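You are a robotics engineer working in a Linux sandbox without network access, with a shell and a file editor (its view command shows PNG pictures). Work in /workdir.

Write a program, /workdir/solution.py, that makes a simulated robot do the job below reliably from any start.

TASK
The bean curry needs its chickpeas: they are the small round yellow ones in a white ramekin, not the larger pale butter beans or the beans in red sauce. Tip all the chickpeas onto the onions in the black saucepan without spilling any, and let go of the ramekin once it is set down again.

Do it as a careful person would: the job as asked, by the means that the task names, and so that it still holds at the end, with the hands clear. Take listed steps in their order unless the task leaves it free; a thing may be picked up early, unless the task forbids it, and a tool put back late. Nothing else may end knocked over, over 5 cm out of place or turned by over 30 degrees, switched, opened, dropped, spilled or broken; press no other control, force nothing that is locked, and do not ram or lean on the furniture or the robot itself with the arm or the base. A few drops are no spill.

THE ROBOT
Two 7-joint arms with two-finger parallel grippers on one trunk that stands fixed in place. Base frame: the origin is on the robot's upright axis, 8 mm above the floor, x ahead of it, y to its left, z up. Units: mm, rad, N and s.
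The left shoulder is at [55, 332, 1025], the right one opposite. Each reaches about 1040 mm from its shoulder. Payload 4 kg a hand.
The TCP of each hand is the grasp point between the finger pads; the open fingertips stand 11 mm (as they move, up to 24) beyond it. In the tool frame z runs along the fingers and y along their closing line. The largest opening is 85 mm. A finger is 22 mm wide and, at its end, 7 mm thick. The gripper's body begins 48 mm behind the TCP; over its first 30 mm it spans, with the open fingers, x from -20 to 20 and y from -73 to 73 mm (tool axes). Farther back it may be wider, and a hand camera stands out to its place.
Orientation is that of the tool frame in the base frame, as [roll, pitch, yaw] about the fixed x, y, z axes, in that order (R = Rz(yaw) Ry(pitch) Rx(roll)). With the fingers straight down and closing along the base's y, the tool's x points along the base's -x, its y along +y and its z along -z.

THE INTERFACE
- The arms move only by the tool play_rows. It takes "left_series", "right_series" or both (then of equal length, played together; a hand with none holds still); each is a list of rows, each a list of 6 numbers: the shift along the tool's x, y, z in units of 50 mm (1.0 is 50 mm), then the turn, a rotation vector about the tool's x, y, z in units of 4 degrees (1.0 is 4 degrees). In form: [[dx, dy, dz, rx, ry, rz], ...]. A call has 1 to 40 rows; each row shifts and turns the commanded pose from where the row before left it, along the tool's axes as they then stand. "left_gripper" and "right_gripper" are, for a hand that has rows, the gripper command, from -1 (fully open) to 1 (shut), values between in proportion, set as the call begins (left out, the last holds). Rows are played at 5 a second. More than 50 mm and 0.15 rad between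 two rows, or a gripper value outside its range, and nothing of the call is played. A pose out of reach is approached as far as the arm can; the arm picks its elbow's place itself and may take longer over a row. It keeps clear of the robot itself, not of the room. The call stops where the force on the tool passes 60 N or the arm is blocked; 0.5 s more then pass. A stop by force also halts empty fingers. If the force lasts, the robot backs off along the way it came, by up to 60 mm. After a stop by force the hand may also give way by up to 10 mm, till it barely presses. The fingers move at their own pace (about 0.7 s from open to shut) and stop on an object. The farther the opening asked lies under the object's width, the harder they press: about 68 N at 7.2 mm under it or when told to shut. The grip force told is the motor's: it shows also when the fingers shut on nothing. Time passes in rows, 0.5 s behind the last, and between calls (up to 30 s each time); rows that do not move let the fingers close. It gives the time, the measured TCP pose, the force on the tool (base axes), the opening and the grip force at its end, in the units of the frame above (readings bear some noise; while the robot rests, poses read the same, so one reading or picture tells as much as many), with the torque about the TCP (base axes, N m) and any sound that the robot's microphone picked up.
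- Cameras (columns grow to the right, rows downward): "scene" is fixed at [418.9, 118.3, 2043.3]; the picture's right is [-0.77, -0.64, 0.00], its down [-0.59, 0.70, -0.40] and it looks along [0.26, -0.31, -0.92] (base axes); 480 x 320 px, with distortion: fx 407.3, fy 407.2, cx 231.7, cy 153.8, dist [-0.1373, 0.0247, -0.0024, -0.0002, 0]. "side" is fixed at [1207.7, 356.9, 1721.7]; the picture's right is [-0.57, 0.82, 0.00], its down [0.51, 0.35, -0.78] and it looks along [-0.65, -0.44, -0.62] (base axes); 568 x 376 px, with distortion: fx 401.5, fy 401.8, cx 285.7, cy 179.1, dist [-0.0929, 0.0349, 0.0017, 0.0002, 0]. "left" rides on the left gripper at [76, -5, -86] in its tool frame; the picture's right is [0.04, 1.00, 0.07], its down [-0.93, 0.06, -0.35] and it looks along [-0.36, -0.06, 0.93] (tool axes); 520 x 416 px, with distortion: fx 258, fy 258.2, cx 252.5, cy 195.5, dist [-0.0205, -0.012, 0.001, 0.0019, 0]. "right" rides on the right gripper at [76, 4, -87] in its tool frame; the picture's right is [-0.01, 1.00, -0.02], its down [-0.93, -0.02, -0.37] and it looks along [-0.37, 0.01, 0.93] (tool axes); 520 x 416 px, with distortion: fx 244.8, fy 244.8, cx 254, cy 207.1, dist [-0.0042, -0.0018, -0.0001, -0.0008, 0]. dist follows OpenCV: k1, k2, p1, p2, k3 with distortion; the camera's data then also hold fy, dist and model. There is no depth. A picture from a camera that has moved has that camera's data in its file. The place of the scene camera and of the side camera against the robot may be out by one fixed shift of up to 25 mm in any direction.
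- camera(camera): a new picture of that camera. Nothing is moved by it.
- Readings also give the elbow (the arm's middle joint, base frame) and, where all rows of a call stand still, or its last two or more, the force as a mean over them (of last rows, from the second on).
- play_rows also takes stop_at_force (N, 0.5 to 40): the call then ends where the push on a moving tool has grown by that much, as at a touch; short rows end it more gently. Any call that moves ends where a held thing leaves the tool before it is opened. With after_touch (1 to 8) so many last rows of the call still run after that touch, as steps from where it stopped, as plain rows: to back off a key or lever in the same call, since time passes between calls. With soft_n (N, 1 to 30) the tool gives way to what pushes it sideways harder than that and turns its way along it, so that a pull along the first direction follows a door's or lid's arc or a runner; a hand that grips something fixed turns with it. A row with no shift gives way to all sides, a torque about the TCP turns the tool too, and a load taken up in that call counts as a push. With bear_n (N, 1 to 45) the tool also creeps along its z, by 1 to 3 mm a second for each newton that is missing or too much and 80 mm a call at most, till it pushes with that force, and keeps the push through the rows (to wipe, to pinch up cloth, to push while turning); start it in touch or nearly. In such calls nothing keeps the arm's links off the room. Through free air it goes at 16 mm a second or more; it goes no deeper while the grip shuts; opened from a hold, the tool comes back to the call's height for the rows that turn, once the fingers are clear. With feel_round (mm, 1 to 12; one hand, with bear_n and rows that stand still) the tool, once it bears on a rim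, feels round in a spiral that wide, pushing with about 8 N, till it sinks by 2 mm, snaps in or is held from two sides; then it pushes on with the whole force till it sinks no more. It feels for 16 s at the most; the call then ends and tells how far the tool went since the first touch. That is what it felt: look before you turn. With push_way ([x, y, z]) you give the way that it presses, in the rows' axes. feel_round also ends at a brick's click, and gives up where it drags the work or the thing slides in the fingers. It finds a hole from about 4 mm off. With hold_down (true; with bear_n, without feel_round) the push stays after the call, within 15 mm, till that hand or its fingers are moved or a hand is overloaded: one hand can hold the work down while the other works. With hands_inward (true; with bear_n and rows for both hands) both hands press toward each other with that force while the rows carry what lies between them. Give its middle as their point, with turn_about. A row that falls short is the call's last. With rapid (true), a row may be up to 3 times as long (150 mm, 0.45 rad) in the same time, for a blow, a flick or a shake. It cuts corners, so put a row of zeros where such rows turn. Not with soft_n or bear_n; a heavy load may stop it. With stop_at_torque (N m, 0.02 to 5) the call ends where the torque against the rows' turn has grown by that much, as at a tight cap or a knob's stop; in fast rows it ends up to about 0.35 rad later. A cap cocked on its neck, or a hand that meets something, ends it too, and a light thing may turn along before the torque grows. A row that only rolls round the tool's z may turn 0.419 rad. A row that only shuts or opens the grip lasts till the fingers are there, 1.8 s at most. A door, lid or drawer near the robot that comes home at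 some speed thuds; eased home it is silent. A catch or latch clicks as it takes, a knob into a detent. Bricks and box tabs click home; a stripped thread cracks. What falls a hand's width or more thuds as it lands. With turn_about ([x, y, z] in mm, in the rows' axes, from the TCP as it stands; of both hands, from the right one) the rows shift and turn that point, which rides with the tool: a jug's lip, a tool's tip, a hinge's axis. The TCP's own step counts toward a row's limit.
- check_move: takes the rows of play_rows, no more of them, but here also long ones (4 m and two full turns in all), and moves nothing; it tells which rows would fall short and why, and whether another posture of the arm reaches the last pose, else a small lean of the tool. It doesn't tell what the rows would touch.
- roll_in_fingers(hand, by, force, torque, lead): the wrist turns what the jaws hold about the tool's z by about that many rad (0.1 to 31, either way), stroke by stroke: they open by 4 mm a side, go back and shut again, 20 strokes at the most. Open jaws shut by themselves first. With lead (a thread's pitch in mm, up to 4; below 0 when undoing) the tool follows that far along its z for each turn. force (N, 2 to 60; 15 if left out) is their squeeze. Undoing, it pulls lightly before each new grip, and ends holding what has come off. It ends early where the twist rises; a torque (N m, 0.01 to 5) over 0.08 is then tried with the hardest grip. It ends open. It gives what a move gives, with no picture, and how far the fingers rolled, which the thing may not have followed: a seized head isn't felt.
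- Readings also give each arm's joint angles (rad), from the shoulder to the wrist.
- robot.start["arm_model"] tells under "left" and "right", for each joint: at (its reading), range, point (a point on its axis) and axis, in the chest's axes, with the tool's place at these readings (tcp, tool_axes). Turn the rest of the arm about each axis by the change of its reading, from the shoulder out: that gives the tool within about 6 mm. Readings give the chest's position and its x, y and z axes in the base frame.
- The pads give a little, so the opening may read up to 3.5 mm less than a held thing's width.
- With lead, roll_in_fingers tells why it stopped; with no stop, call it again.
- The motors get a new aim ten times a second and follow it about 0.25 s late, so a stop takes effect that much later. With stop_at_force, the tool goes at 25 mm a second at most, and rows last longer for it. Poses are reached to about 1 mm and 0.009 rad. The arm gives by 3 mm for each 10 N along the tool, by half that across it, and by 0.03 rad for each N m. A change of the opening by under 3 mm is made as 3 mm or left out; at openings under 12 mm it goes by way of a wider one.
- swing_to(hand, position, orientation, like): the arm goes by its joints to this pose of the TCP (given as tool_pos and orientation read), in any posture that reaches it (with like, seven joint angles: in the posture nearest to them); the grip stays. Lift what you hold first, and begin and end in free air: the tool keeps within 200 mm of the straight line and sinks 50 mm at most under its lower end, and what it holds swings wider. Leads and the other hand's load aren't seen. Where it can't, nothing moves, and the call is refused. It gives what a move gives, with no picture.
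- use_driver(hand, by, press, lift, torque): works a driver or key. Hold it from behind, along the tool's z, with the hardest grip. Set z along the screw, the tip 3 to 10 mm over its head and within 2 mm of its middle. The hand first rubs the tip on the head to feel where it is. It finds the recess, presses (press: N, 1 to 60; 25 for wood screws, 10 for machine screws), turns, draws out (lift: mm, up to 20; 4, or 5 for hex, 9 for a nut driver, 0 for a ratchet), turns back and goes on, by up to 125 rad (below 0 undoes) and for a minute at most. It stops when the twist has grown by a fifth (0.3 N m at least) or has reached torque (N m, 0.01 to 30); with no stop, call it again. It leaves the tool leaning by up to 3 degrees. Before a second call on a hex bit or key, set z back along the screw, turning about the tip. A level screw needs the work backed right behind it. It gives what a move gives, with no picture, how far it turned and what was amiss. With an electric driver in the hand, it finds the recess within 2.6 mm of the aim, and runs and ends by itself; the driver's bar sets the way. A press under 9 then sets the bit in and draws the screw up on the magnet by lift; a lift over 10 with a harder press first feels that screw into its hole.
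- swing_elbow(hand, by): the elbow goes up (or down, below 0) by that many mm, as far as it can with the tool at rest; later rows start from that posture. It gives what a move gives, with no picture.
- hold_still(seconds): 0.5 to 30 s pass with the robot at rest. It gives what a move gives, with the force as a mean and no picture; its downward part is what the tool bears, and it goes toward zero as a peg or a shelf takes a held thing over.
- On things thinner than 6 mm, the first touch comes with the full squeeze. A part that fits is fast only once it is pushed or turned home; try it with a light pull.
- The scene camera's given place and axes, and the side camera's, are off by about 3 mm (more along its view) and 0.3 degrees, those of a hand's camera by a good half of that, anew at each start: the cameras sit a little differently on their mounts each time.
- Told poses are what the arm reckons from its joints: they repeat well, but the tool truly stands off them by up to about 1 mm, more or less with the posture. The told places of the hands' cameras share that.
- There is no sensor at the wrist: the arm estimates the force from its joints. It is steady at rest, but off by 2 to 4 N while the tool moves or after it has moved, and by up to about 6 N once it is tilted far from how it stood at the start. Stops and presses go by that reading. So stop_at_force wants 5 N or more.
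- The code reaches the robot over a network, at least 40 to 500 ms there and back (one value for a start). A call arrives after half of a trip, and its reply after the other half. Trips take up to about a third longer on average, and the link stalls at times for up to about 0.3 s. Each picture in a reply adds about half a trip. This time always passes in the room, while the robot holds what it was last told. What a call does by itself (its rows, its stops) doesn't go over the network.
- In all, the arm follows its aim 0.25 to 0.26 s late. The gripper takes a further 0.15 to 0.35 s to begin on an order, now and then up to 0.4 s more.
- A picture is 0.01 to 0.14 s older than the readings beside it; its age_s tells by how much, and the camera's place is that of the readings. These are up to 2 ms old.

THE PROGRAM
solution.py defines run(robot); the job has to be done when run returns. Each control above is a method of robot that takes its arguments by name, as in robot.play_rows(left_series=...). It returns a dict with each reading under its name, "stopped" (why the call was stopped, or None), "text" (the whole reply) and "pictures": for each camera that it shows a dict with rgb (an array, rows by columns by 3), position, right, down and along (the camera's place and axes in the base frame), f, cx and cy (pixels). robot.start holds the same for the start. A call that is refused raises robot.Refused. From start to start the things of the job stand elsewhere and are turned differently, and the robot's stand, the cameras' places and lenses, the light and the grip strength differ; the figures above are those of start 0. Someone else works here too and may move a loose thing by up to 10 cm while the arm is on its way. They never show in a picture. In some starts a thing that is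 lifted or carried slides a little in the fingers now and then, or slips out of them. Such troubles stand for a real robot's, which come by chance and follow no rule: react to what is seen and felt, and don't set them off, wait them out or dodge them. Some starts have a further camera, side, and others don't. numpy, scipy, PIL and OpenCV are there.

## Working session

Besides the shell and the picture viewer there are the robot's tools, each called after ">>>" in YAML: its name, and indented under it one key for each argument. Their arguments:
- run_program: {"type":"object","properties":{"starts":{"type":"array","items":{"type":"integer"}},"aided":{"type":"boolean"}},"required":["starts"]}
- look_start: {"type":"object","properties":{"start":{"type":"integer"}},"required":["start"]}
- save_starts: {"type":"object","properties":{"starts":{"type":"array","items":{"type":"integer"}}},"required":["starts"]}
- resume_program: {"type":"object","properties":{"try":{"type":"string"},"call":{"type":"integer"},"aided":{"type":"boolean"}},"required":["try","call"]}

Start 0 reads:
time: 0.0
left_tool_pos: [373.5, 335.2, 1129.3]
left_orientation: [-3.142, 0.0, 3.141]
left_force: [0.0, 0.0, 0.0]
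left_torque: [0.0, 0.0, 0.0]
left_grip_width: 85.1
left_grip_force: 0.0
left_joint angles: [-1.134, 0.581, -1.897, 1.569, 0.559, 1.749, 2.431]
left_elbow: [143.1, 540.8, 1380.1]
right_tool_pos: [373.8, -335.7, 1129.1]
right_orientation: [3.141, 0.0, -3.141]
right_force: [0.0, 0.0, 0.0]
right_torque: [0.0, 0.0, 0.0]
right_grip_width: 85.1
right_grip_force: 0.0
right_joint angles: [-1.878, -0.302, -1.408, 1.569, -0.298, 1.621, -2.681]
right_elbow: [89.0, -202.1, 1424.9]
chest position: [0.0, -0.0, 1024.8]
chest axes: [[1.0, 0.0, 0.0], [0.0, 1.0, 0.0], [0.0, 0.0, 1.0]]
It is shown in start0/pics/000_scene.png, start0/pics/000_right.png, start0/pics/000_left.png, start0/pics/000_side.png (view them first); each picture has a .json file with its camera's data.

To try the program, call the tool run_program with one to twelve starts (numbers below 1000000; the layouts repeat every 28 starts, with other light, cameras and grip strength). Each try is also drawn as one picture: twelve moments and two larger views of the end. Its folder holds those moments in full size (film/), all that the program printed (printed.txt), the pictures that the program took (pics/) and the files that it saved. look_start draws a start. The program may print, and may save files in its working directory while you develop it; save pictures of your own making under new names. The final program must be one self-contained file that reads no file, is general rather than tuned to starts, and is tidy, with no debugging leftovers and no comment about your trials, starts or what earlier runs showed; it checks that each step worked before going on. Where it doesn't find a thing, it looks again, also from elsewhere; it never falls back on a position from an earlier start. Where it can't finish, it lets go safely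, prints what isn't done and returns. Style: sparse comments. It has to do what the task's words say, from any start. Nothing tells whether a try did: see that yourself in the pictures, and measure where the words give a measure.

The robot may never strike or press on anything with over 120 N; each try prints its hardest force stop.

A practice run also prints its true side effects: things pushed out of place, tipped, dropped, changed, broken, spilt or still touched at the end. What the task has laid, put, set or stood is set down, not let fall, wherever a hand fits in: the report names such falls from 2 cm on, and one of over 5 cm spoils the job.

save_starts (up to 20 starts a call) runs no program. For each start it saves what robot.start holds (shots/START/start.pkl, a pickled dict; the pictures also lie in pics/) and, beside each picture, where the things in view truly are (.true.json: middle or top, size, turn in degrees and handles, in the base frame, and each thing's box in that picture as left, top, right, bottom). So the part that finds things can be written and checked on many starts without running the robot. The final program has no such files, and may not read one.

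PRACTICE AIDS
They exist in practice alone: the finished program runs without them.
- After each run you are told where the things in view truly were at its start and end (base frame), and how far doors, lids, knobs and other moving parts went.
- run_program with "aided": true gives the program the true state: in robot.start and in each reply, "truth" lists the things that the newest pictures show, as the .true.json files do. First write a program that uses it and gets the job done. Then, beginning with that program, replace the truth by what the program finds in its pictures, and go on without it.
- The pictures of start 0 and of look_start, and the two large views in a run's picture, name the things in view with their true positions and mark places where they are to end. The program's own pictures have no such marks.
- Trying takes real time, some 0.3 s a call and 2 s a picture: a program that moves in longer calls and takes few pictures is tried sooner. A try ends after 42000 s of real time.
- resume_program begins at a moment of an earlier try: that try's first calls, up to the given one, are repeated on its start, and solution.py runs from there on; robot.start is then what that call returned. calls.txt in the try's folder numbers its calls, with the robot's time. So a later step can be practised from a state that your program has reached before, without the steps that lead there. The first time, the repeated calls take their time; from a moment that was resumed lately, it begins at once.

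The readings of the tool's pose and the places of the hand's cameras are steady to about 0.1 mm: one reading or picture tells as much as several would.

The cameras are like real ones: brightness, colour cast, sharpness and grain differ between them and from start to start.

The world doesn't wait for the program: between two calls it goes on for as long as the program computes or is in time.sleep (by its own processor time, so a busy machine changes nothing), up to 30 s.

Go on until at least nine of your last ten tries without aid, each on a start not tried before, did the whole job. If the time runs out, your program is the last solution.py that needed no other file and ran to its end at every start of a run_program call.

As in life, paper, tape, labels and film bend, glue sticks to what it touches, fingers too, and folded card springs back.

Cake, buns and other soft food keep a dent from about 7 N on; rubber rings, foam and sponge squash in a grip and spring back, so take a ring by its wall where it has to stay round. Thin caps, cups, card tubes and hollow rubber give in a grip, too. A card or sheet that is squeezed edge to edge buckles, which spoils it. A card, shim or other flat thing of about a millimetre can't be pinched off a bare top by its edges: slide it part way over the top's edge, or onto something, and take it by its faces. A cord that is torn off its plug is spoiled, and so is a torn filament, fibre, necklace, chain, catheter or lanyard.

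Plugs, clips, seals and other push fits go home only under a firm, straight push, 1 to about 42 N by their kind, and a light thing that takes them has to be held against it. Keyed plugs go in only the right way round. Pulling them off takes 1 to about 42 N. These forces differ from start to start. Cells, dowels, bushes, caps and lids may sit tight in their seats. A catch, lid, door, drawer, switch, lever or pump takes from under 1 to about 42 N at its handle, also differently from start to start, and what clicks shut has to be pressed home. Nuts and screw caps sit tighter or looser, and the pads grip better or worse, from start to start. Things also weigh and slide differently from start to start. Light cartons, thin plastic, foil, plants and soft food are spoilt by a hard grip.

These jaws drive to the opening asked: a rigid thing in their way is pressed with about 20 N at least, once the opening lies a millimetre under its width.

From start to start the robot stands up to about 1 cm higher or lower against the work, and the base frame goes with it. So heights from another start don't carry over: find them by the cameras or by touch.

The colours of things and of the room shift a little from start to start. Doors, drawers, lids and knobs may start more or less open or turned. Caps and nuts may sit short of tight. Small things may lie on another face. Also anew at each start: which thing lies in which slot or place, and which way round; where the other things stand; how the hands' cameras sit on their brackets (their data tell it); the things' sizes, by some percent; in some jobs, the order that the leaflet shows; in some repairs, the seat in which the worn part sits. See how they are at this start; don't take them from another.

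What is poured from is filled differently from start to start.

```bash
cd /workdir; ls -laR . | head -50; cat start0/pics/*.json; nproc; python3 -c "import cv2,scipy,numpy;print(cv2.__version__,scipy.__version__,numpy.__version__)"
```

```text
.:
total 16
drwxr-xr-x  4 agent agent 4096 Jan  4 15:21 .
drwxr-xr-x 22 root  root  4096 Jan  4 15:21 ..
drwxr-xr-x  2 agent agent 4096 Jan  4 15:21 pics
drwxr-xr-x  3 agent agent 4096 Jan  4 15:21 start0

./pics:
total 8
drwxr-xr-x 2 agent agent 4096 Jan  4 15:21 .
drwxr-xr-x 4 agent agent 4096 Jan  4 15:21 ..

./start0:
total 12
drwxr-xr-x 3 agent agent 4096 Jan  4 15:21 .
drwxr-xr-x 4 agent agent 4096 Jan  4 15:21 ..
drwxr-xr-x 2 agent agent 4096 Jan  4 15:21 pics

./start0/pics:
total 1168
drwxr-xr-x 2 agent agent   4096 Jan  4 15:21 .
drwxr-xr-x 3 agent agent   4096 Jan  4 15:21 ..
-rw-r--r-- 1 agent agent    273 Jan  1  1970 000_left.json
-rw-r--r-- 1 agent agent 259800 Jan  1  1970 000_left.png
-rw-r--r-- 1 agent agent    278 Jan  1  1970 000_right.json
-rw-r--r-- 1 agent agent 300163 Jan  1  1970 000_right.png
-rw-r--r-- 1 agent agent    277 Jan  1  1970 000_scene.json
-rw-r--r-- 1 agent agent 249032 Jan  1  1970 000_scene.png
-rw-r--r-- 1 agent agent    275 Jan  1  1970 000_side.json
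-rw-r--r-- 1 agent agent 355436 Jan  1  1970 000_side.png
{"position": [296.5, 330.5, 1215.7], "right": [-0.0367, 0.9968, -0.0716], "down": [0.9337, 0.0597, 0.3531], "along": [0.3563, -0.054, -0.9329], "f": 258.0, "cx": 252.5, "cy": 195.5, "fy": 258.2, "dist": [-0.0205, -0.012, 0.001, 0.0019, 0], "model": "radial", "age_s": 0.04}{"position": [295.6, -332.5, 1217.9], "right": [0.0126, 0.9998, 0.0174], "down": [0.9305, -0.0181, 0.3657], "along": [0.3659, 0.0116, -0.9306], "f": 244.8, "cx": 254.0, "cy": 207.1, "fy": 244.8, "dist": [-0.0042, -0.0018, -0.0001, -0.0008, 0], "model": "radial", "age_s": 0.036}{"position": [418.9, 118.3, 2043.3], "right": [-0.7689, -0.6394, 0.0], "down": [-0.5853, 0.7039, -0.4025], "along": [0.2574, -0.3095, -0.9154], "f": 407.3, "cx": 231.7, "cy": 153.8, "fy": 407.2, "dist": [-0.1373, 0.0247, -0.0024, -0.0002, 0], "model": "radial", "age_s": 0.022}{"position": [1207.7, 356.9, 1721.7], "right": [-0.5663, 0.8242, 0.0], "down": [0.5119, 0.3517, -0.7837], "along": [-0.6459, -0.4438, -0.6211], "f": 401.5, "cx": 285.7, "cy": 179.1, "fy": 401.8, "dist": [-0.0929, 0.0349, 0.0017, 0.0002, 0], "model": "radial", "age_s": 0.032}2
4.12.0 1.16.1 2.3.5
```

View /workdir/start0/pics/000_scene.png

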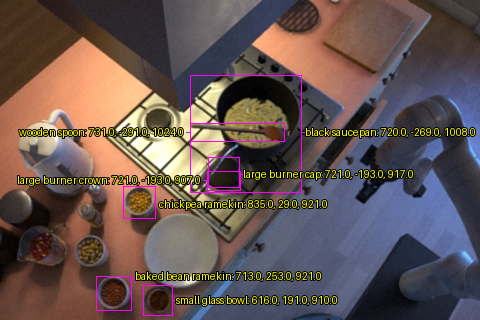

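View /workdir/start0/pics/000_right.png

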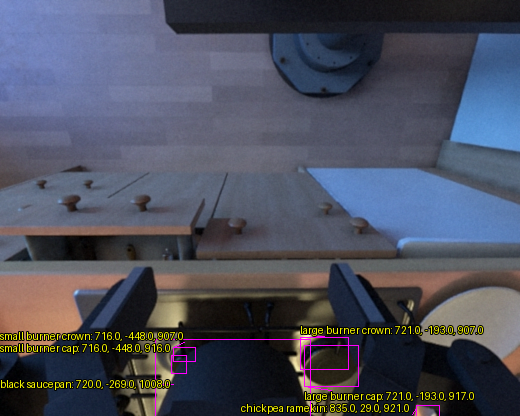

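View /workdir/start0/pics/000_left.png

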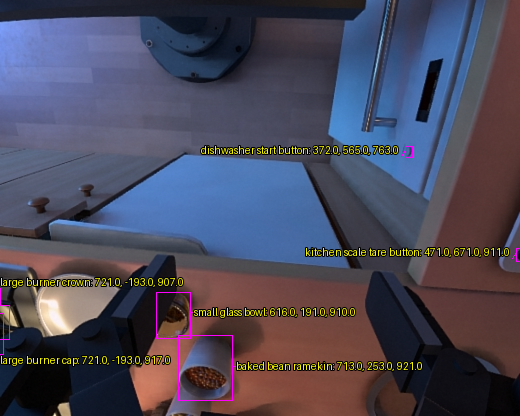

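View /workdir/start0/pics/000_side.png

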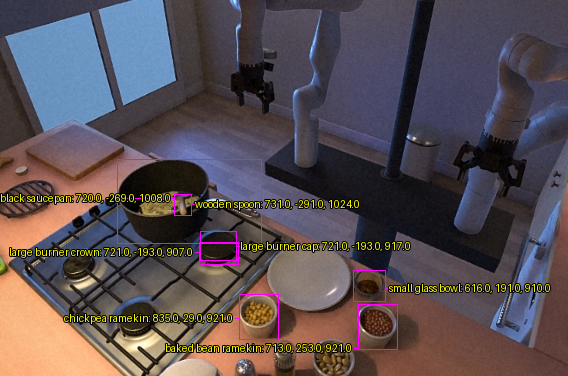

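>>> save_starts:
  starts: [0,1,2,3,4,5,6,7,8,9,10,11,12,13,14,15,16,17]

```text
shots/0: start.pkl, pics/000_scene.true.json, pics/000_right.true.json, pics/000_left.true.json, pics/000_side.true.json
shots/1: start.pkl, pics/000_scene.true.json, pics/000_right.true.json, pics/000_left.true.json, pics/000_side.true.json
shots/2: start.pkl, pics/000_scene.true.json, pics/000_right.true.json, pics/000_left.true.json, pics/000_side.true.json
shots/3: start.pkl, pics/000_scene.true.json, pics/000_right.true.json, pics/000_left.true.json, pics/000_side.true.json
shots/4: start.pkl, pics/000_scene.true.json, pics/000_right.true.json, pics/000_left.true.json, pics/000_side.true.json
shots/5: start.pkl, pics/000_scene.true.json, pics/000_right.true.json, pics/000_left.true.json, pics/000_side.true.json
shots/6: start.pkl, pics/000_scene.true.json, pics/000_right.true.json, pics/000_left.true.json, pics/000_side.true.json
shots/7: start.pkl, pics/000_scene.true.json, pics/000_right.true.json, pics/000_left.true.json, pics/000_side.true.json
shots/8: start.pkl, pics/000_scene.true.json, pics/000_right.true.json, pics/000_left.true.json, pics/000_side.true.json
shots/9: start.pkl, pics/000_scene.true.json, pics/000_right.true.json, pics/000_left.true.json, pics/000_side.true.json
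shots/10: start.pkl, pics/000_scene.true.json, pics/000_right.true.json, pics/000_left.true.json, pics/000_side.true.json
shots/11: start.pkl, pics/000_scene.true.json, pics/000_right.true.json, pics/000_left.true.json, pics/000_side.true.json
shots/12: start.pkl, pics/000_scene.true.json, pics/000_right.true.json, pics/000_left.true.json, pics/000_side.true.json
shots/13: start.pkl, pics/000_scene.true.json, pics/000_right.true.json, pics/000_left.true.json, pics/000_side.true.json
shots/14: start.pkl, pics/000_scene.true.json, pics/000_right.true.json, pics/000_left.true.json, pics/000_side.true.json
shots/15: start.pkl, pics/000_scene.true.json, pics/000_right.true.json, pics/000_left.true.json, pics/000_side.true.json
shots/16: start.pkl, pics/000_scene.true.json, pics/000_right.true.json, pics/000_left.true.json, pics/000_side.true.json
shots/17: start.pkl, pics/000_scene.true.json, pics/000_right.true.json, pics/000_left.true.json, pics/000_side.true.json
```

```bash
cd /workdir; ls shots/0/pics; for c in scene side left right; do cat shots/0/pics/000_$c.true.json; echo; done; python3 -c "
import pickle
d=pickle.load(open('shots/0/start.pkl','rb'))
for k,v in d.items():
    if k=='pictures':
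        for c,p in v.items(): print(c,{a:(b if a!='rgb' else b.shape) for a,b in p.items()})
    else: print(k,v)
"
```

```text
000_left.json
000_left.png
000_left.true.json
000_right.json
000_right.png
000_right.true.json
000_scene.json
000_scene.png
000_scene.true.json
000_side.json
000_side.png
000_side.true.json
{"time_s": 0.0, "things": [{"name": "chickpea ramekin", "centre": [835.0, 29.0, 921.0], "size": [83.0, 81.0, 59.0], "yaw": 1.0, "tilt": 0, "foot_top_z": [892.0, 950.0], "box": [123, 186, 155, 218]}, {"name": "black saucepan", "centre": [720.0, -269.0, 1008.0], "size": [416.0, 233.0, 147.0], "yaw": 95.0, "tilt": 0, "foot_top_z": [935.0, 1082.0], "handles": [[709.0, -141.0, 1074.0]], "box": [190, 75, 301, 192]}, {"name": "small glass bowl", "centre": [616.0, 191.0, 910.0], "size": [74.0, 72.0, 37.0], "yaw": -126.0, "tilt": 0, "foot_top_z": [892.0, 929.0], "box": [143, 285, 172, 315]}, {"name": "wooden spoon", "centre": [731.0, -291.0, 1024.0], "size": [315.0, 51.0, 14.0], "yaw": -128.0, "tilt": 32, "foot_top_z": [934.0, 1115.0], "handles": [[782.0, -226.0, 1077.0]], "box": [190, 123, 284, 141]}, {"name": "baked bean ramekin", "centre": [713.0, 253.0, 921.0], "size": [83.0, 81.0, 59.0], "yaw": -105.0, "tilt": 0, "foot_top_z": [892.0, 950.0], "box": [96, 276, 131, 310]}, {"name": "kitchen scale tare button", "centre": [471.0, 671.0, 911.0], "handles": [[471.0, 671.0, 912.0]], "moves": "slides", "axis": [0.0, 0.0, -1.0], "now": -0.0, "shut_open": [0.0, 2.0]}, {"name": "small burner cap", "centre": [716.0, -448.0, 916.0], "size": [54.0, 54.0, 8.0], "yaw": -91.0, "tilt": 0, "foot_top_z": [912.0, 920.0]}, {"name": "small burner crown", "centre": [716.0, -448.0, 907.0], "size": [58.0, 58.0, 14.0], "yaw": -91.0, "tilt": 0, "foot_top_z": [901.0, 914.0]}, {"name": "large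 burner cap", "centre": [721.0, -193.0, 917.0], "size": [98.0, 98.0, 8.0], "yaw": 40.0, "tilt": 0, "foot_top_z": [914.0, 921.0], "box": [208, 157, 239, 187]}, {"name": "dishwasher start button", "centre": [372.0, 565.0, 763.0], "handles": [[372.0, 563.0, 763.0]], "moves": "slides", "axis": [0.01, 1.0, 0.0], "now": -0.0, "shut_open": [0.0, 2.0]}, {"name": "large burner crown", "centre": [721.0, -193.0, 907.0], "size": [102.0, 102.0, 14.0], "yaw": -91.0, "tilt": 0, "foot_top_z": [901.0, 914.0], "box": [207, 171, 240, 190]}]}
{"time_s": 0.0, "things": [{"name": "chickpea ramekin", "centre": [835.0, 29.0, 921.0], "size": [83.0, 81.0, 59.0], "yaw": 1.0, "tilt": 0, "foot_top_z": [892.0, 950.0], "box": [239, 294, 278, 339]}, {"name": "black saucepan", "centre": [720.0, -269.0, 1008.0], "size": [416.0, 233.0, 147.0], "yaw": 95.0, "tilt": 0, "foot_top_z": [935.0, 1082.0], "handles": [[709.0, -141.0, 1074.0]], "box": [117, 159, 261, 243]}, {"name": "small glass bowl", "centre": [616.0, 191.0, 910.0], "size": [74.0, 72.0, 37.0], "yaw": -126.0, "tilt": 0, "foot_top_z": [892.0, 929.0], "box": [353, 270, 385, 301]}, {"name": "wooden spoon", "centre": [731.0, -291.0, 1024.0], "size": [315.0, 51.0, 14.0], "yaw": -128.0, "tilt": 32, "foot_top_z": [934.0, 1115.0], "handles": [[782.0, -226.0, 1077.0]], "box": [174, 194, 191, 215]}, {"name": "baked bean ramekin", "centre": [713.0, 253.0, 921.0], "size": [83.0, 81.0, 59.0], "yaw": -105.0, "tilt": 0, "foot_top_z": [892.0, 950.0], "box": [358, 304, 397, 349]}, {"name": "kitchen scale tare button", "centre": [471.0, 671.0, 911.0], "handles": [[471.0, 671.0, 912.0]], "moves": "slides", "axis": [0.0, 0.0, -1.0], "now": -0.0, "shut_open": [0.0, 2.0]}, {"name": "small burner cap", "centre": [716.0, -448.0, 916.0], "size": [54.0, 54.0, 8.0], "yaw":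 -91.0, "tilt": 0, "foot_top_z": [912.0, 920.0]}, {"name": "small burner crown", "centre": [716.0, -448.0, 907.0], "size": [58.0, 58.0, 14.0], "yaw": -91.0, "tilt": 0, "foot_top_z": [901.0, 914.0]}, {"name": "large burner cap", "centre": [721.0, -193.0, 917.0], "size": [98.0, 98.0, 8.0], "yaw": 40.0, "tilt": 0, "foot_top_z": [914.0, 921.0], "box": [200, 231, 236, 260]}, {"name": "dishwasher start button", "centre": [372.0, 565.0, 763.0], "handles": [[372.0, 563.0, 763.0]], "moves": "slides", "axis": [0.01, 1.0, 0.0], "now": -0.0, "shut_open": [0.0, 2.0]}, {"name": "large burner crown", "centre": [721.0, -193.0, 907.0], "size": [102.0, 102.0, 14.0], "yaw": -91.0, "tilt": 0, "foot_top_z": [901.0, 914.0], "box": [199, 242, 238, 264]}]}
{"time_s": 0.0, "things": [{"name": "chickpea ramekin", "centre": [835.0, 29.0, 921.0], "size": [83.0, 81.0, 59.0], "yaw": 1.0, "tilt": 0, "foot_top_z": [892.0, 950.0]}, {"name": "black saucepan", "centre": [720.0, -269.0, 1008.0], "size": [416.0, 233.0, 147.0], "yaw": 95.0, "tilt": 0, "foot_top_z": [935.0, 1082.0], "handles": [[709.0, -141.0, 1074.0]]}, {"name": "small glass bowl", "centre": [616.0, 191.0, 910.0], "size": [74.0, 72.0, 37.0], "yaw": -126.0, "tilt": 0, "foot_top_z": [892.0, 929.0], "box": [156, 292, 190, 338]}, {"name": "wooden spoon", "centre": [731.0, -291.0, 1024.0], "size": [315.0, 51.0, 14.0], "yaw": -128.0, "tilt": 32, "foot_top_z": [934.0, 1115.0], "handles": [[782.0, -226.0, 1077.0]]}, {"name": "baked bean ramekin", "centre": [713.0, 253.0, 921.0], "size": [83.0, 81.0, 59.0], "yaw": -105.0, "tilt": 0, "foot_top_z": [892.0, 950.0], "box": [178, 335, 232, 400]}, {"name": "kitchen scale tare button", "centre": [471.0, 671.0, 911.0], "handles": [[471.0, 671.0, 912.0]], "moves": "slides", "axis": [0.0, 0.0, -1.0], "now": -0.0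, "shut_open": [0.0, 2.0], "box": [516, 248, 531, 261]}, {"name": "small burner cap", "centre": [716.0, -448.0, 916.0], "size": [54.0, 54.0, 8.0], "yaw": -91.0, "tilt": 0, "foot_top_z": [912.0, 920.0]}, {"name": "small burner crown", "centre": [716.0, -448.0, 907.0], "size": [58.0, 58.0, 14.0], "yaw": -91.0, "tilt": 0, "foot_top_z": [901.0, 914.0]}, {"name": "large burner cap", "centre": [721.0, -193.0, 917.0], "size": [98.0, 98.0, 8.0], "yaw": 40.0, "tilt": 0, "foot_top_z": [914.0, 921.0], "box": [-33, 313, 3, 354]}, {"name": "dishwasher start button", "centre": [372.0, 565.0, 763.0], "handles": [[372.0, 563.0, 763.0]], "moves": "slides", "axis": [0.01, 1.0, 0.0], "now": -0.0, "shut_open": [0.0, 2.0], "box": [405, 146, 412, 157]}, {"name": "large burner crown", "centre": [721.0, -193.0, 907.0], "size": [102.0, 102.0, 14.0], "yaw": -91.0, "tilt": 0, "foot_top_z": [901.0, 914.0], "box": [-34, 305, 9, 339]}]}
{"time_s": 0.0, "things": [{"name": "chickpea ramekin", "centre": [835.0, 29.0, 921.0], "size": [83.0, 81.0, 59.0], "yaw": 1.0, "tilt": 0, "foot_top_z": [892.0, 950.0], "box": [416, 405, 439, 425]}, {"name": "black saucepan", "centre": [720.0, -269.0, 1008.0], "size": [416.0, 233.0, 147.0], "yaw": 95.0, "tilt": 0, "foot_top_z": [935.0, 1082.0], "handles": [[709.0, -141.0, 1074.0]], "box": [155, 339, 310, 418]}, {"name": "small glass bowl", "centre": [616.0, 191.0, 910.0], "size": [74.0, 72.0, 37.0], "yaw": -126.0, "tilt": 0, "foot_top_z": [892.0, 929.0]}, {"name": "wooden spoon", "centre": [731.0, -291.0, 1024.0], "size": [315.0, 51.0, 14.0], "yaw": -128.0, "tilt": 32, "foot_top_z": [934.0, 1115.0], "handles": [[782.0, -226.0, 1077.0]]}, {"name": "baked bean ramekin", "centre": [713.0, 253.0, 921.0], "size": [83.0, 81.0, 59.0], "yaw": -105.0, "tilt": 0, "foot_top_z":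 [892.0, 950.0]}, {"name": "kitchen scale tare button", "centre": [471.0, 671.0, 911.0], "handles": [[471.0, 671.0, 912.0]], "moves": "slides", "axis": [0.0, 0.0, -1.0], "now": -0.0, "shut_open": [0.0, 2.0]}, {"name": "small burner cap", "centre": [716.0, -448.0, 916.0], "size": [54.0, 54.0, 8.0], "yaw": -91.0, "tilt": 0, "foot_top_z": [912.0, 920.0], "box": [171, 355, 186, 373]}, {"name": "small burner crown", "centre": [716.0, -448.0, 907.0], "size": [58.0, 58.0, 14.0], "yaw": -91.0, "tilt": 0, "foot_top_z": [901.0, 914.0], "box": [173, 347, 195, 361]}, {"name": "large burner cap", "centre": [721.0, -193.0, 917.0], "size": [98.0, 98.0, 8.0], "yaw": 40.0, "tilt": 0, "foot_top_z": [914.0, 921.0], "box": [304, 345, 358, 386]}, {"name": "dishwasher start button", "centre": [372.0, 565.0, 763.0], "handles": [[372.0, 563.0, 763.0]], "moves": "slides", "axis": [0.01, 1.0, 0.0], "now": -0.0, "shut_open": [0.0, 2.0]}, {"name": "large burner crown", "centre": [721.0, -193.0, 907.0], "size": [102.0, 102.0, 14.0], "yaw": -91.0, "tilt": 0, "foot_top_z": [901.0, 914.0], "box": [300, 337, 348, 369]}]}
stopped None
text time: 0.0
left_tool_pos: [373.5, 335.2, 1129.3]
left_orientation: [-3.142, 0.0, 3.141]
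left_force: [0.0, 0.0, 0.0]
left_torque: [0.0, 0.0, 0.0]
left_grip_width: 85.1
left_grip_force: 0.0
left_joint angles: [-1.134, 0.581, -1.897, 1.569, 0.559, 1.749, 2.431]
left_elbow: [143.1, 540.8, 1380.1]
right_tool_pos: [373.8, -335.7, 1129.1]
right_orientation: [3.141, 0.0, -3.141]
right_force: [0.0, 0.0, 0.0]
right_torque: [0.0, 0.0, 0.0]
right_grip_width: 85.1
right_grip_force: 0.0
right_joint angles: [-1.878, -0.302, -1.408, 1.569, -0.298, 1.621, -2.681]
right_elbow: [89.0, -202.1, 1424.9]
chest position: [0.0, -0.0, 1024.8]
chest axes: [[1.0, 0.0, 0.0], [0.0, 1.0, 0.0], [0.0, 0.0, 1.0]]
time 0.0
left_tool_pos [373.5, 335.2, 1129.3]
left_orientation [-3.142, 0.0, 3.141]
left_force [0.0, 0.0, 0.0]
left_torque [0.0, 0.0, 0.0]
left_grip_width 85.1
left_grip_force 0.0
left_joint angles [-1.134, 0.581, -1.897, 1.569, 0.559, 1.749, 2.431]
left_elbow [143.1, 540.8, 1380.1]
right_tool_pos [373.8, -335.7, 1129.1]
right_orientation [3.141, 0.0, -3.141]
right_force [0.0, 0.0, 0.0]
right_torque [0.0, 0.0, 0.0]
right_grip_width 85.1
right_grip_force 0.0
right_joint angles [-1.878, -0.302, -1.408, 1.569, -0.298, 1.621, -2.681]
right_elbow [89.0, -202.1, 1424.9]
chest position [0.0, -0.0, 1024.8]
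chest axes [[1.0, 0.0, 0.0], [0.0, 1.0, 0.0], [0.0, 0.0, 1.0]]
scene {'position': array([ 418.9,  118.3, 2043.3]), 'right': array([-0.7689, -0.6394,  0.    ]), 'down': array([-0.5853,  0.7039, -0.4025]), 'along': array([ 0.2574, -0.3095, -0.9154]), 'f': 407.3, 'cx': 231.7, 'cy': 153.8, 'fy': 407.2, 'dist': array([-0.1373,  0.0247, -0.0024, -0.0002,  0.    ]), 'model': 'radial', 'age_s': 0.022, 'rgb': (320, 480, 3)}
right {'position': array([ 295.6, -332.5, 1217.9]), 'right': array([0.0126, 0.9998, 0.0174]), 'down': array([ 0.9305, -0.0181,  0.3657]), 'along': array([ 0.3659,  0.0116, -0.9306]), 'f': 244.8, 'cx': 254.0, 'cy': 207.1, 'fy': 244.8, 'dist': array([-0.0042, -0.0018, -0.0001, -0.0008,  0.    ]), 'model': 'radial', 'age_s': 0.036, 'rgb': (416, 520, 3)}
left {'position': array([ 296.5,  330.5, 1215.7]), 'right': array([-0.0367,  0.9968, -0.0716]), 'down': array([0.9337, 0.0597, 0.3531]), 'along': array([ 0.3563, -0.054 , -0.9329]), 'f': 258.0, 'cx': 252.5, 'cy': 195.5, 'fy': 258.2, 'dist': array([-0.0205, -0.012 ,  0.001 ,  0.0019,  0.    ]), 'model': 'radial', 'age_s': 0.04, 'rgb': (416, 520, 3)}
side {'position': array([1207.7,  356.9, 1721.7]), 'right': array([-0.5663,  0.8242,  0.    ]), 'down': array([ 0.5119,  0.3517, -0.7837]), 'along': array([-0.6459, -0.4438, -0.6211]), 'f': 401.5, 'cx': 285.7, 'cy': 179.1, 'fy': 401.8, 'dist': array([-0.0929,  0.0349,  0.0017,  0.0002,  0.    ]), 'model': 'radial', 'age_s': 0.032, 'rgb': (376, 568, 3)}
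arm_model {'left': {'at': [-1.13534, 0.58172, -1.89717, 1.5687, 0.55798, 1.74917, 2.43159], 'range': [[-3.05433, 3.05433], [-2.19911, 2.19911], [-3.05433, 3.05433], [0.03491, 2.53073], [-3.05433, 3.05433], [-2.04204, 2.04204], [-3.05433, 3.05433]], 'point': [[60.0, 330.0, -128.4], [55.1, 332.3, 0.0], [98.1, 439.8, 175.8], [142.9, 540.8, 354.9], [294.5, 403.4, 395.3], [373.4, 335.3, 414.1], [373.4, 335.3, 246.7]], 'axis': [[0.0, 0.0, -1.0], [-0.9066, 0.4219, 0.0], [0.2318, 0.4981, 0.8356], [0.6245, 0.5823, -0.5204], [0.7463, -0.6414, 0.1778], [0.6517, 0.7584, 0.0007], [0.0008, 0.0003, -1.0]], 'slides': [False, False, False, False, False, False, False], 'tcp': [373.5, 335.3, 104.6], 'tool_axes': [[-1.0, -0.0002, -0.0008], [-0.0002, 1.0, 0.0003], [0.0008, 0.0003, -1.0]]}, 'right': {'at': [-1.87832, -0.30177, -1.40935, 1.56818, -0.29897, 1.62071, -2.68117], 'range': [[-3.05433, 3.05433], [-2.19911, 2.19911], [-3.05433, 3.05433], [0.03491, 2.53073], [-3.05433, 3.05433], [-2.04204, 2.04204], [-3.05433, 3.05433]], 'point': [[60.0, -330.0, -128.4], [54.9, -328.4, 0.0], [67.7, -266.8, 200.9], [89.5, -201.8, 399.9], [278.7, -289.0, 408.5], [373.5, -335.9, 413.8], [373.7, -335.7, 246.3]], 'axis': [[0.0, 0.0, 1.0], [0.9531, -0.3027, 0.0], [-0.09, -0.2833, -0.9548], [0.4384, 0.8495, -0.2934], [-0.8945, 0.4443, -0.0503], [0.4448, 0.8956, 0.0009], [-0.0008, -0.0006, 1.0]], 'slides': [False, False, False, False, False, False, False], 'tcp': [373.8, -335.6, 104.3], 'tool_axes': [[-1.0, 0.0005, -0.0008], [0.0005, 1.0, 0.0006], [0.0008, 0.0006, -1.0]]}}
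```

```bash
cd /workdir; mkdir -p tmp; cat > tmp/mont.py <<'E'
import pickle,numpy as np,cv2,sys
for cam in ['scene','side']:
  for g in range(2):
    ims=[]
    for s in range(g*9,g*9+9):
        d=pickle.load(open(f'shots/{s}/start.pkl','rb'))
        p=d['pictures'].get(cam)
        if p is None: im=np.zeros((400,600,3),np.uint8)
        else:
            print(s,cam,p['rgb'].shape,p['position'],p['along'],p['f'])
            im=cv2.resize(p['rgb'][:,:,::-1],(600,400),interpolation=cv2.INTER_CUBIC)
        cv2.putText(im,str(s),(5,25),0,0.8,(0,255,0),2)
        ims.append(im)
    cv2.imwrite(f'tmp/m_{cam}{g}.png',np.vstack([np.hstack(ims[i:i+3]) for i in (0,3,6)]))
E
python3 tmp/mont.py
```

```text
0 scene (320, 480, 3) [ 418.9  118.3 2043.3] [ 0.2574 -0.3095 -0.9154] 407.3
1 scene (320, 480, 3) [ 453.2  117.  2093.4] [ 0.137  -0.3288 -0.9344] 387.6
2 scene (320, 480, 3) [1341.2  175.7 1730.7] [-0.7311 -0.3014 -0.6121] 369.8
3 scene (320, 480, 3) [ 932.   594.4 1799. ] [-0.3437 -0.6539 -0.674 ] 370.1
4 scene (320, 480, 3) [ 367.8  -16.  2067.9] [ 0.2258 -0.1952 -0.9544] 399.3
5 scene (320, 480, 3) [ 255.   16. 2033.] [ 0.3857 -0.1836 -0.9042] 399.3
6 scene (320, 480, 3) [ 385.8 -173.2 2058.5] [ 0.3177  0.0817 -0.9447] 399.3
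7 scene (320, 480, 3) [ 343.7 -282.8 2025.3] [ 0.3682  0.1125 -0.9229] 399.3
8 scene (320, 480, 3) [ 481.3  143.2 2070. ] [ 0.0882 -0.2674 -0.9596] 394.2
9 scene (320, 480, 3) [ 453.6  131.6 2053.1] [ 0.1748 -0.231  -0.9571] 391.4
10 scene (320, 480, 3) [ 280.2 -177.2 2061. ] [ 0.2628  0.1798 -0.9479] 407.3
11 scene (320, 480, 3) [ 304.3  180.3 1960.4] [ 0.3355 -0.2677 -0.9032] 383.7
12 scene (320, 480, 3) [ 295.4 -200.3 2036.7] [ 0.3207  0.0124 -0.9471] 383.7
13 scene (320, 480, 3) [ 373.5  -29.5 2058. ] [ 0.2978 -0.0626 -0.9526] 391.4
14 scene (320, 480, 3) [ 531.8    4.5 2119.3] [ 0.0681 -0.102  -0.9925] 403.3
15 scene (320, 480, 3) [ 485.9  152.9 2051.9] [ 0.1224 -0.3297 -0.9361] 399.3
16 scene (320, 480, 3) [ 459.4  148.9 2046.4] [ 0.1302 -0.1876 -0.9736] 383.7
17 scene (320, 480, 3) [ 574.4   41.1 2071.1] [-0.001  -0.0662 -0.9978] 399.3
0 side (376, 568, 3) [1207.7  356.9 1721.7] [-0.6459 -0.4438 -0.6211] 401.5
1 side (376, 568, 3) [1050.5  453.8 1825.5] [-0.5002 -0.5604 -0.6601] 441.4
2 side (376, 568, 3) [ 436.6  430.4 1934.7] [ 0.2278 -0.5811 -0.7813] 458.2
3 side (376, 568, 3) [1143.7 1116.  2294.5] [-0.3026 -0.6799 -0.6679] 481.6
4 side (376, 568, 3) [ 989.8  484.5 1761. ] [-0.5126 -0.5873 -0.6263] 423.2
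5 side (376, 568, 3) [ 629.4  637.8 1760.4] [-0.0637 -0.7493 -0.6592] 357.9
6 side (376, 568, 3) [1224.3  505.6 1663.9] [-0.5914 -0.5474 -0.5922] 394.6
7 side (376, 568, 3) [ 748.   568.8 1820.7] [-0.2214 -0.6584 -0.7193] 422.8
8 side (376, 568, 3) [ 705.5  744.3 1642.2] [-0.1739 -0.8314 -0.5277] 395.5
9 side (376, 568, 3) [ 961.8  385.7 1883.8] [-0.4221 -0.4602 -0.7811] 433.2
10 side (376, 568, 3) [1325.4  229.2 1738.1] [-0.7174 -0.3609 -0.5959] 409.7
11 side (376, 568, 3) [ 925.3  588.2 1712.8] [-0.3972 -0.6463 -0.6515] 370.2
12 side (376, 568, 3) [ 807.5 -842.3 1638.8] [-0.2518  0.7594 -0.5999] 383.8
13 side (376, 568, 3) [ 711.5  613.4 1794.6] [-0.169  -0.7129 -0.6806] 402.1
14 side (376, 568, 3) [1176.2  340.2 1819. ] [-0.588  -0.44   -0.6787] 428.3
15 side (376, 568, 3) [1116.   354.  1819.7] [-0.5554 -0.4406 -0.7052] 372.3
16 side (376, 568, 3) [ 693.1 -725.6 1697.5] [-0.0818  0.7309 -0.6775] 462.8
17 side (376, 568, 3) [ 826.2  744.  1622.5] [-0.279  -0.8143 -0.509 ] 404.5
```

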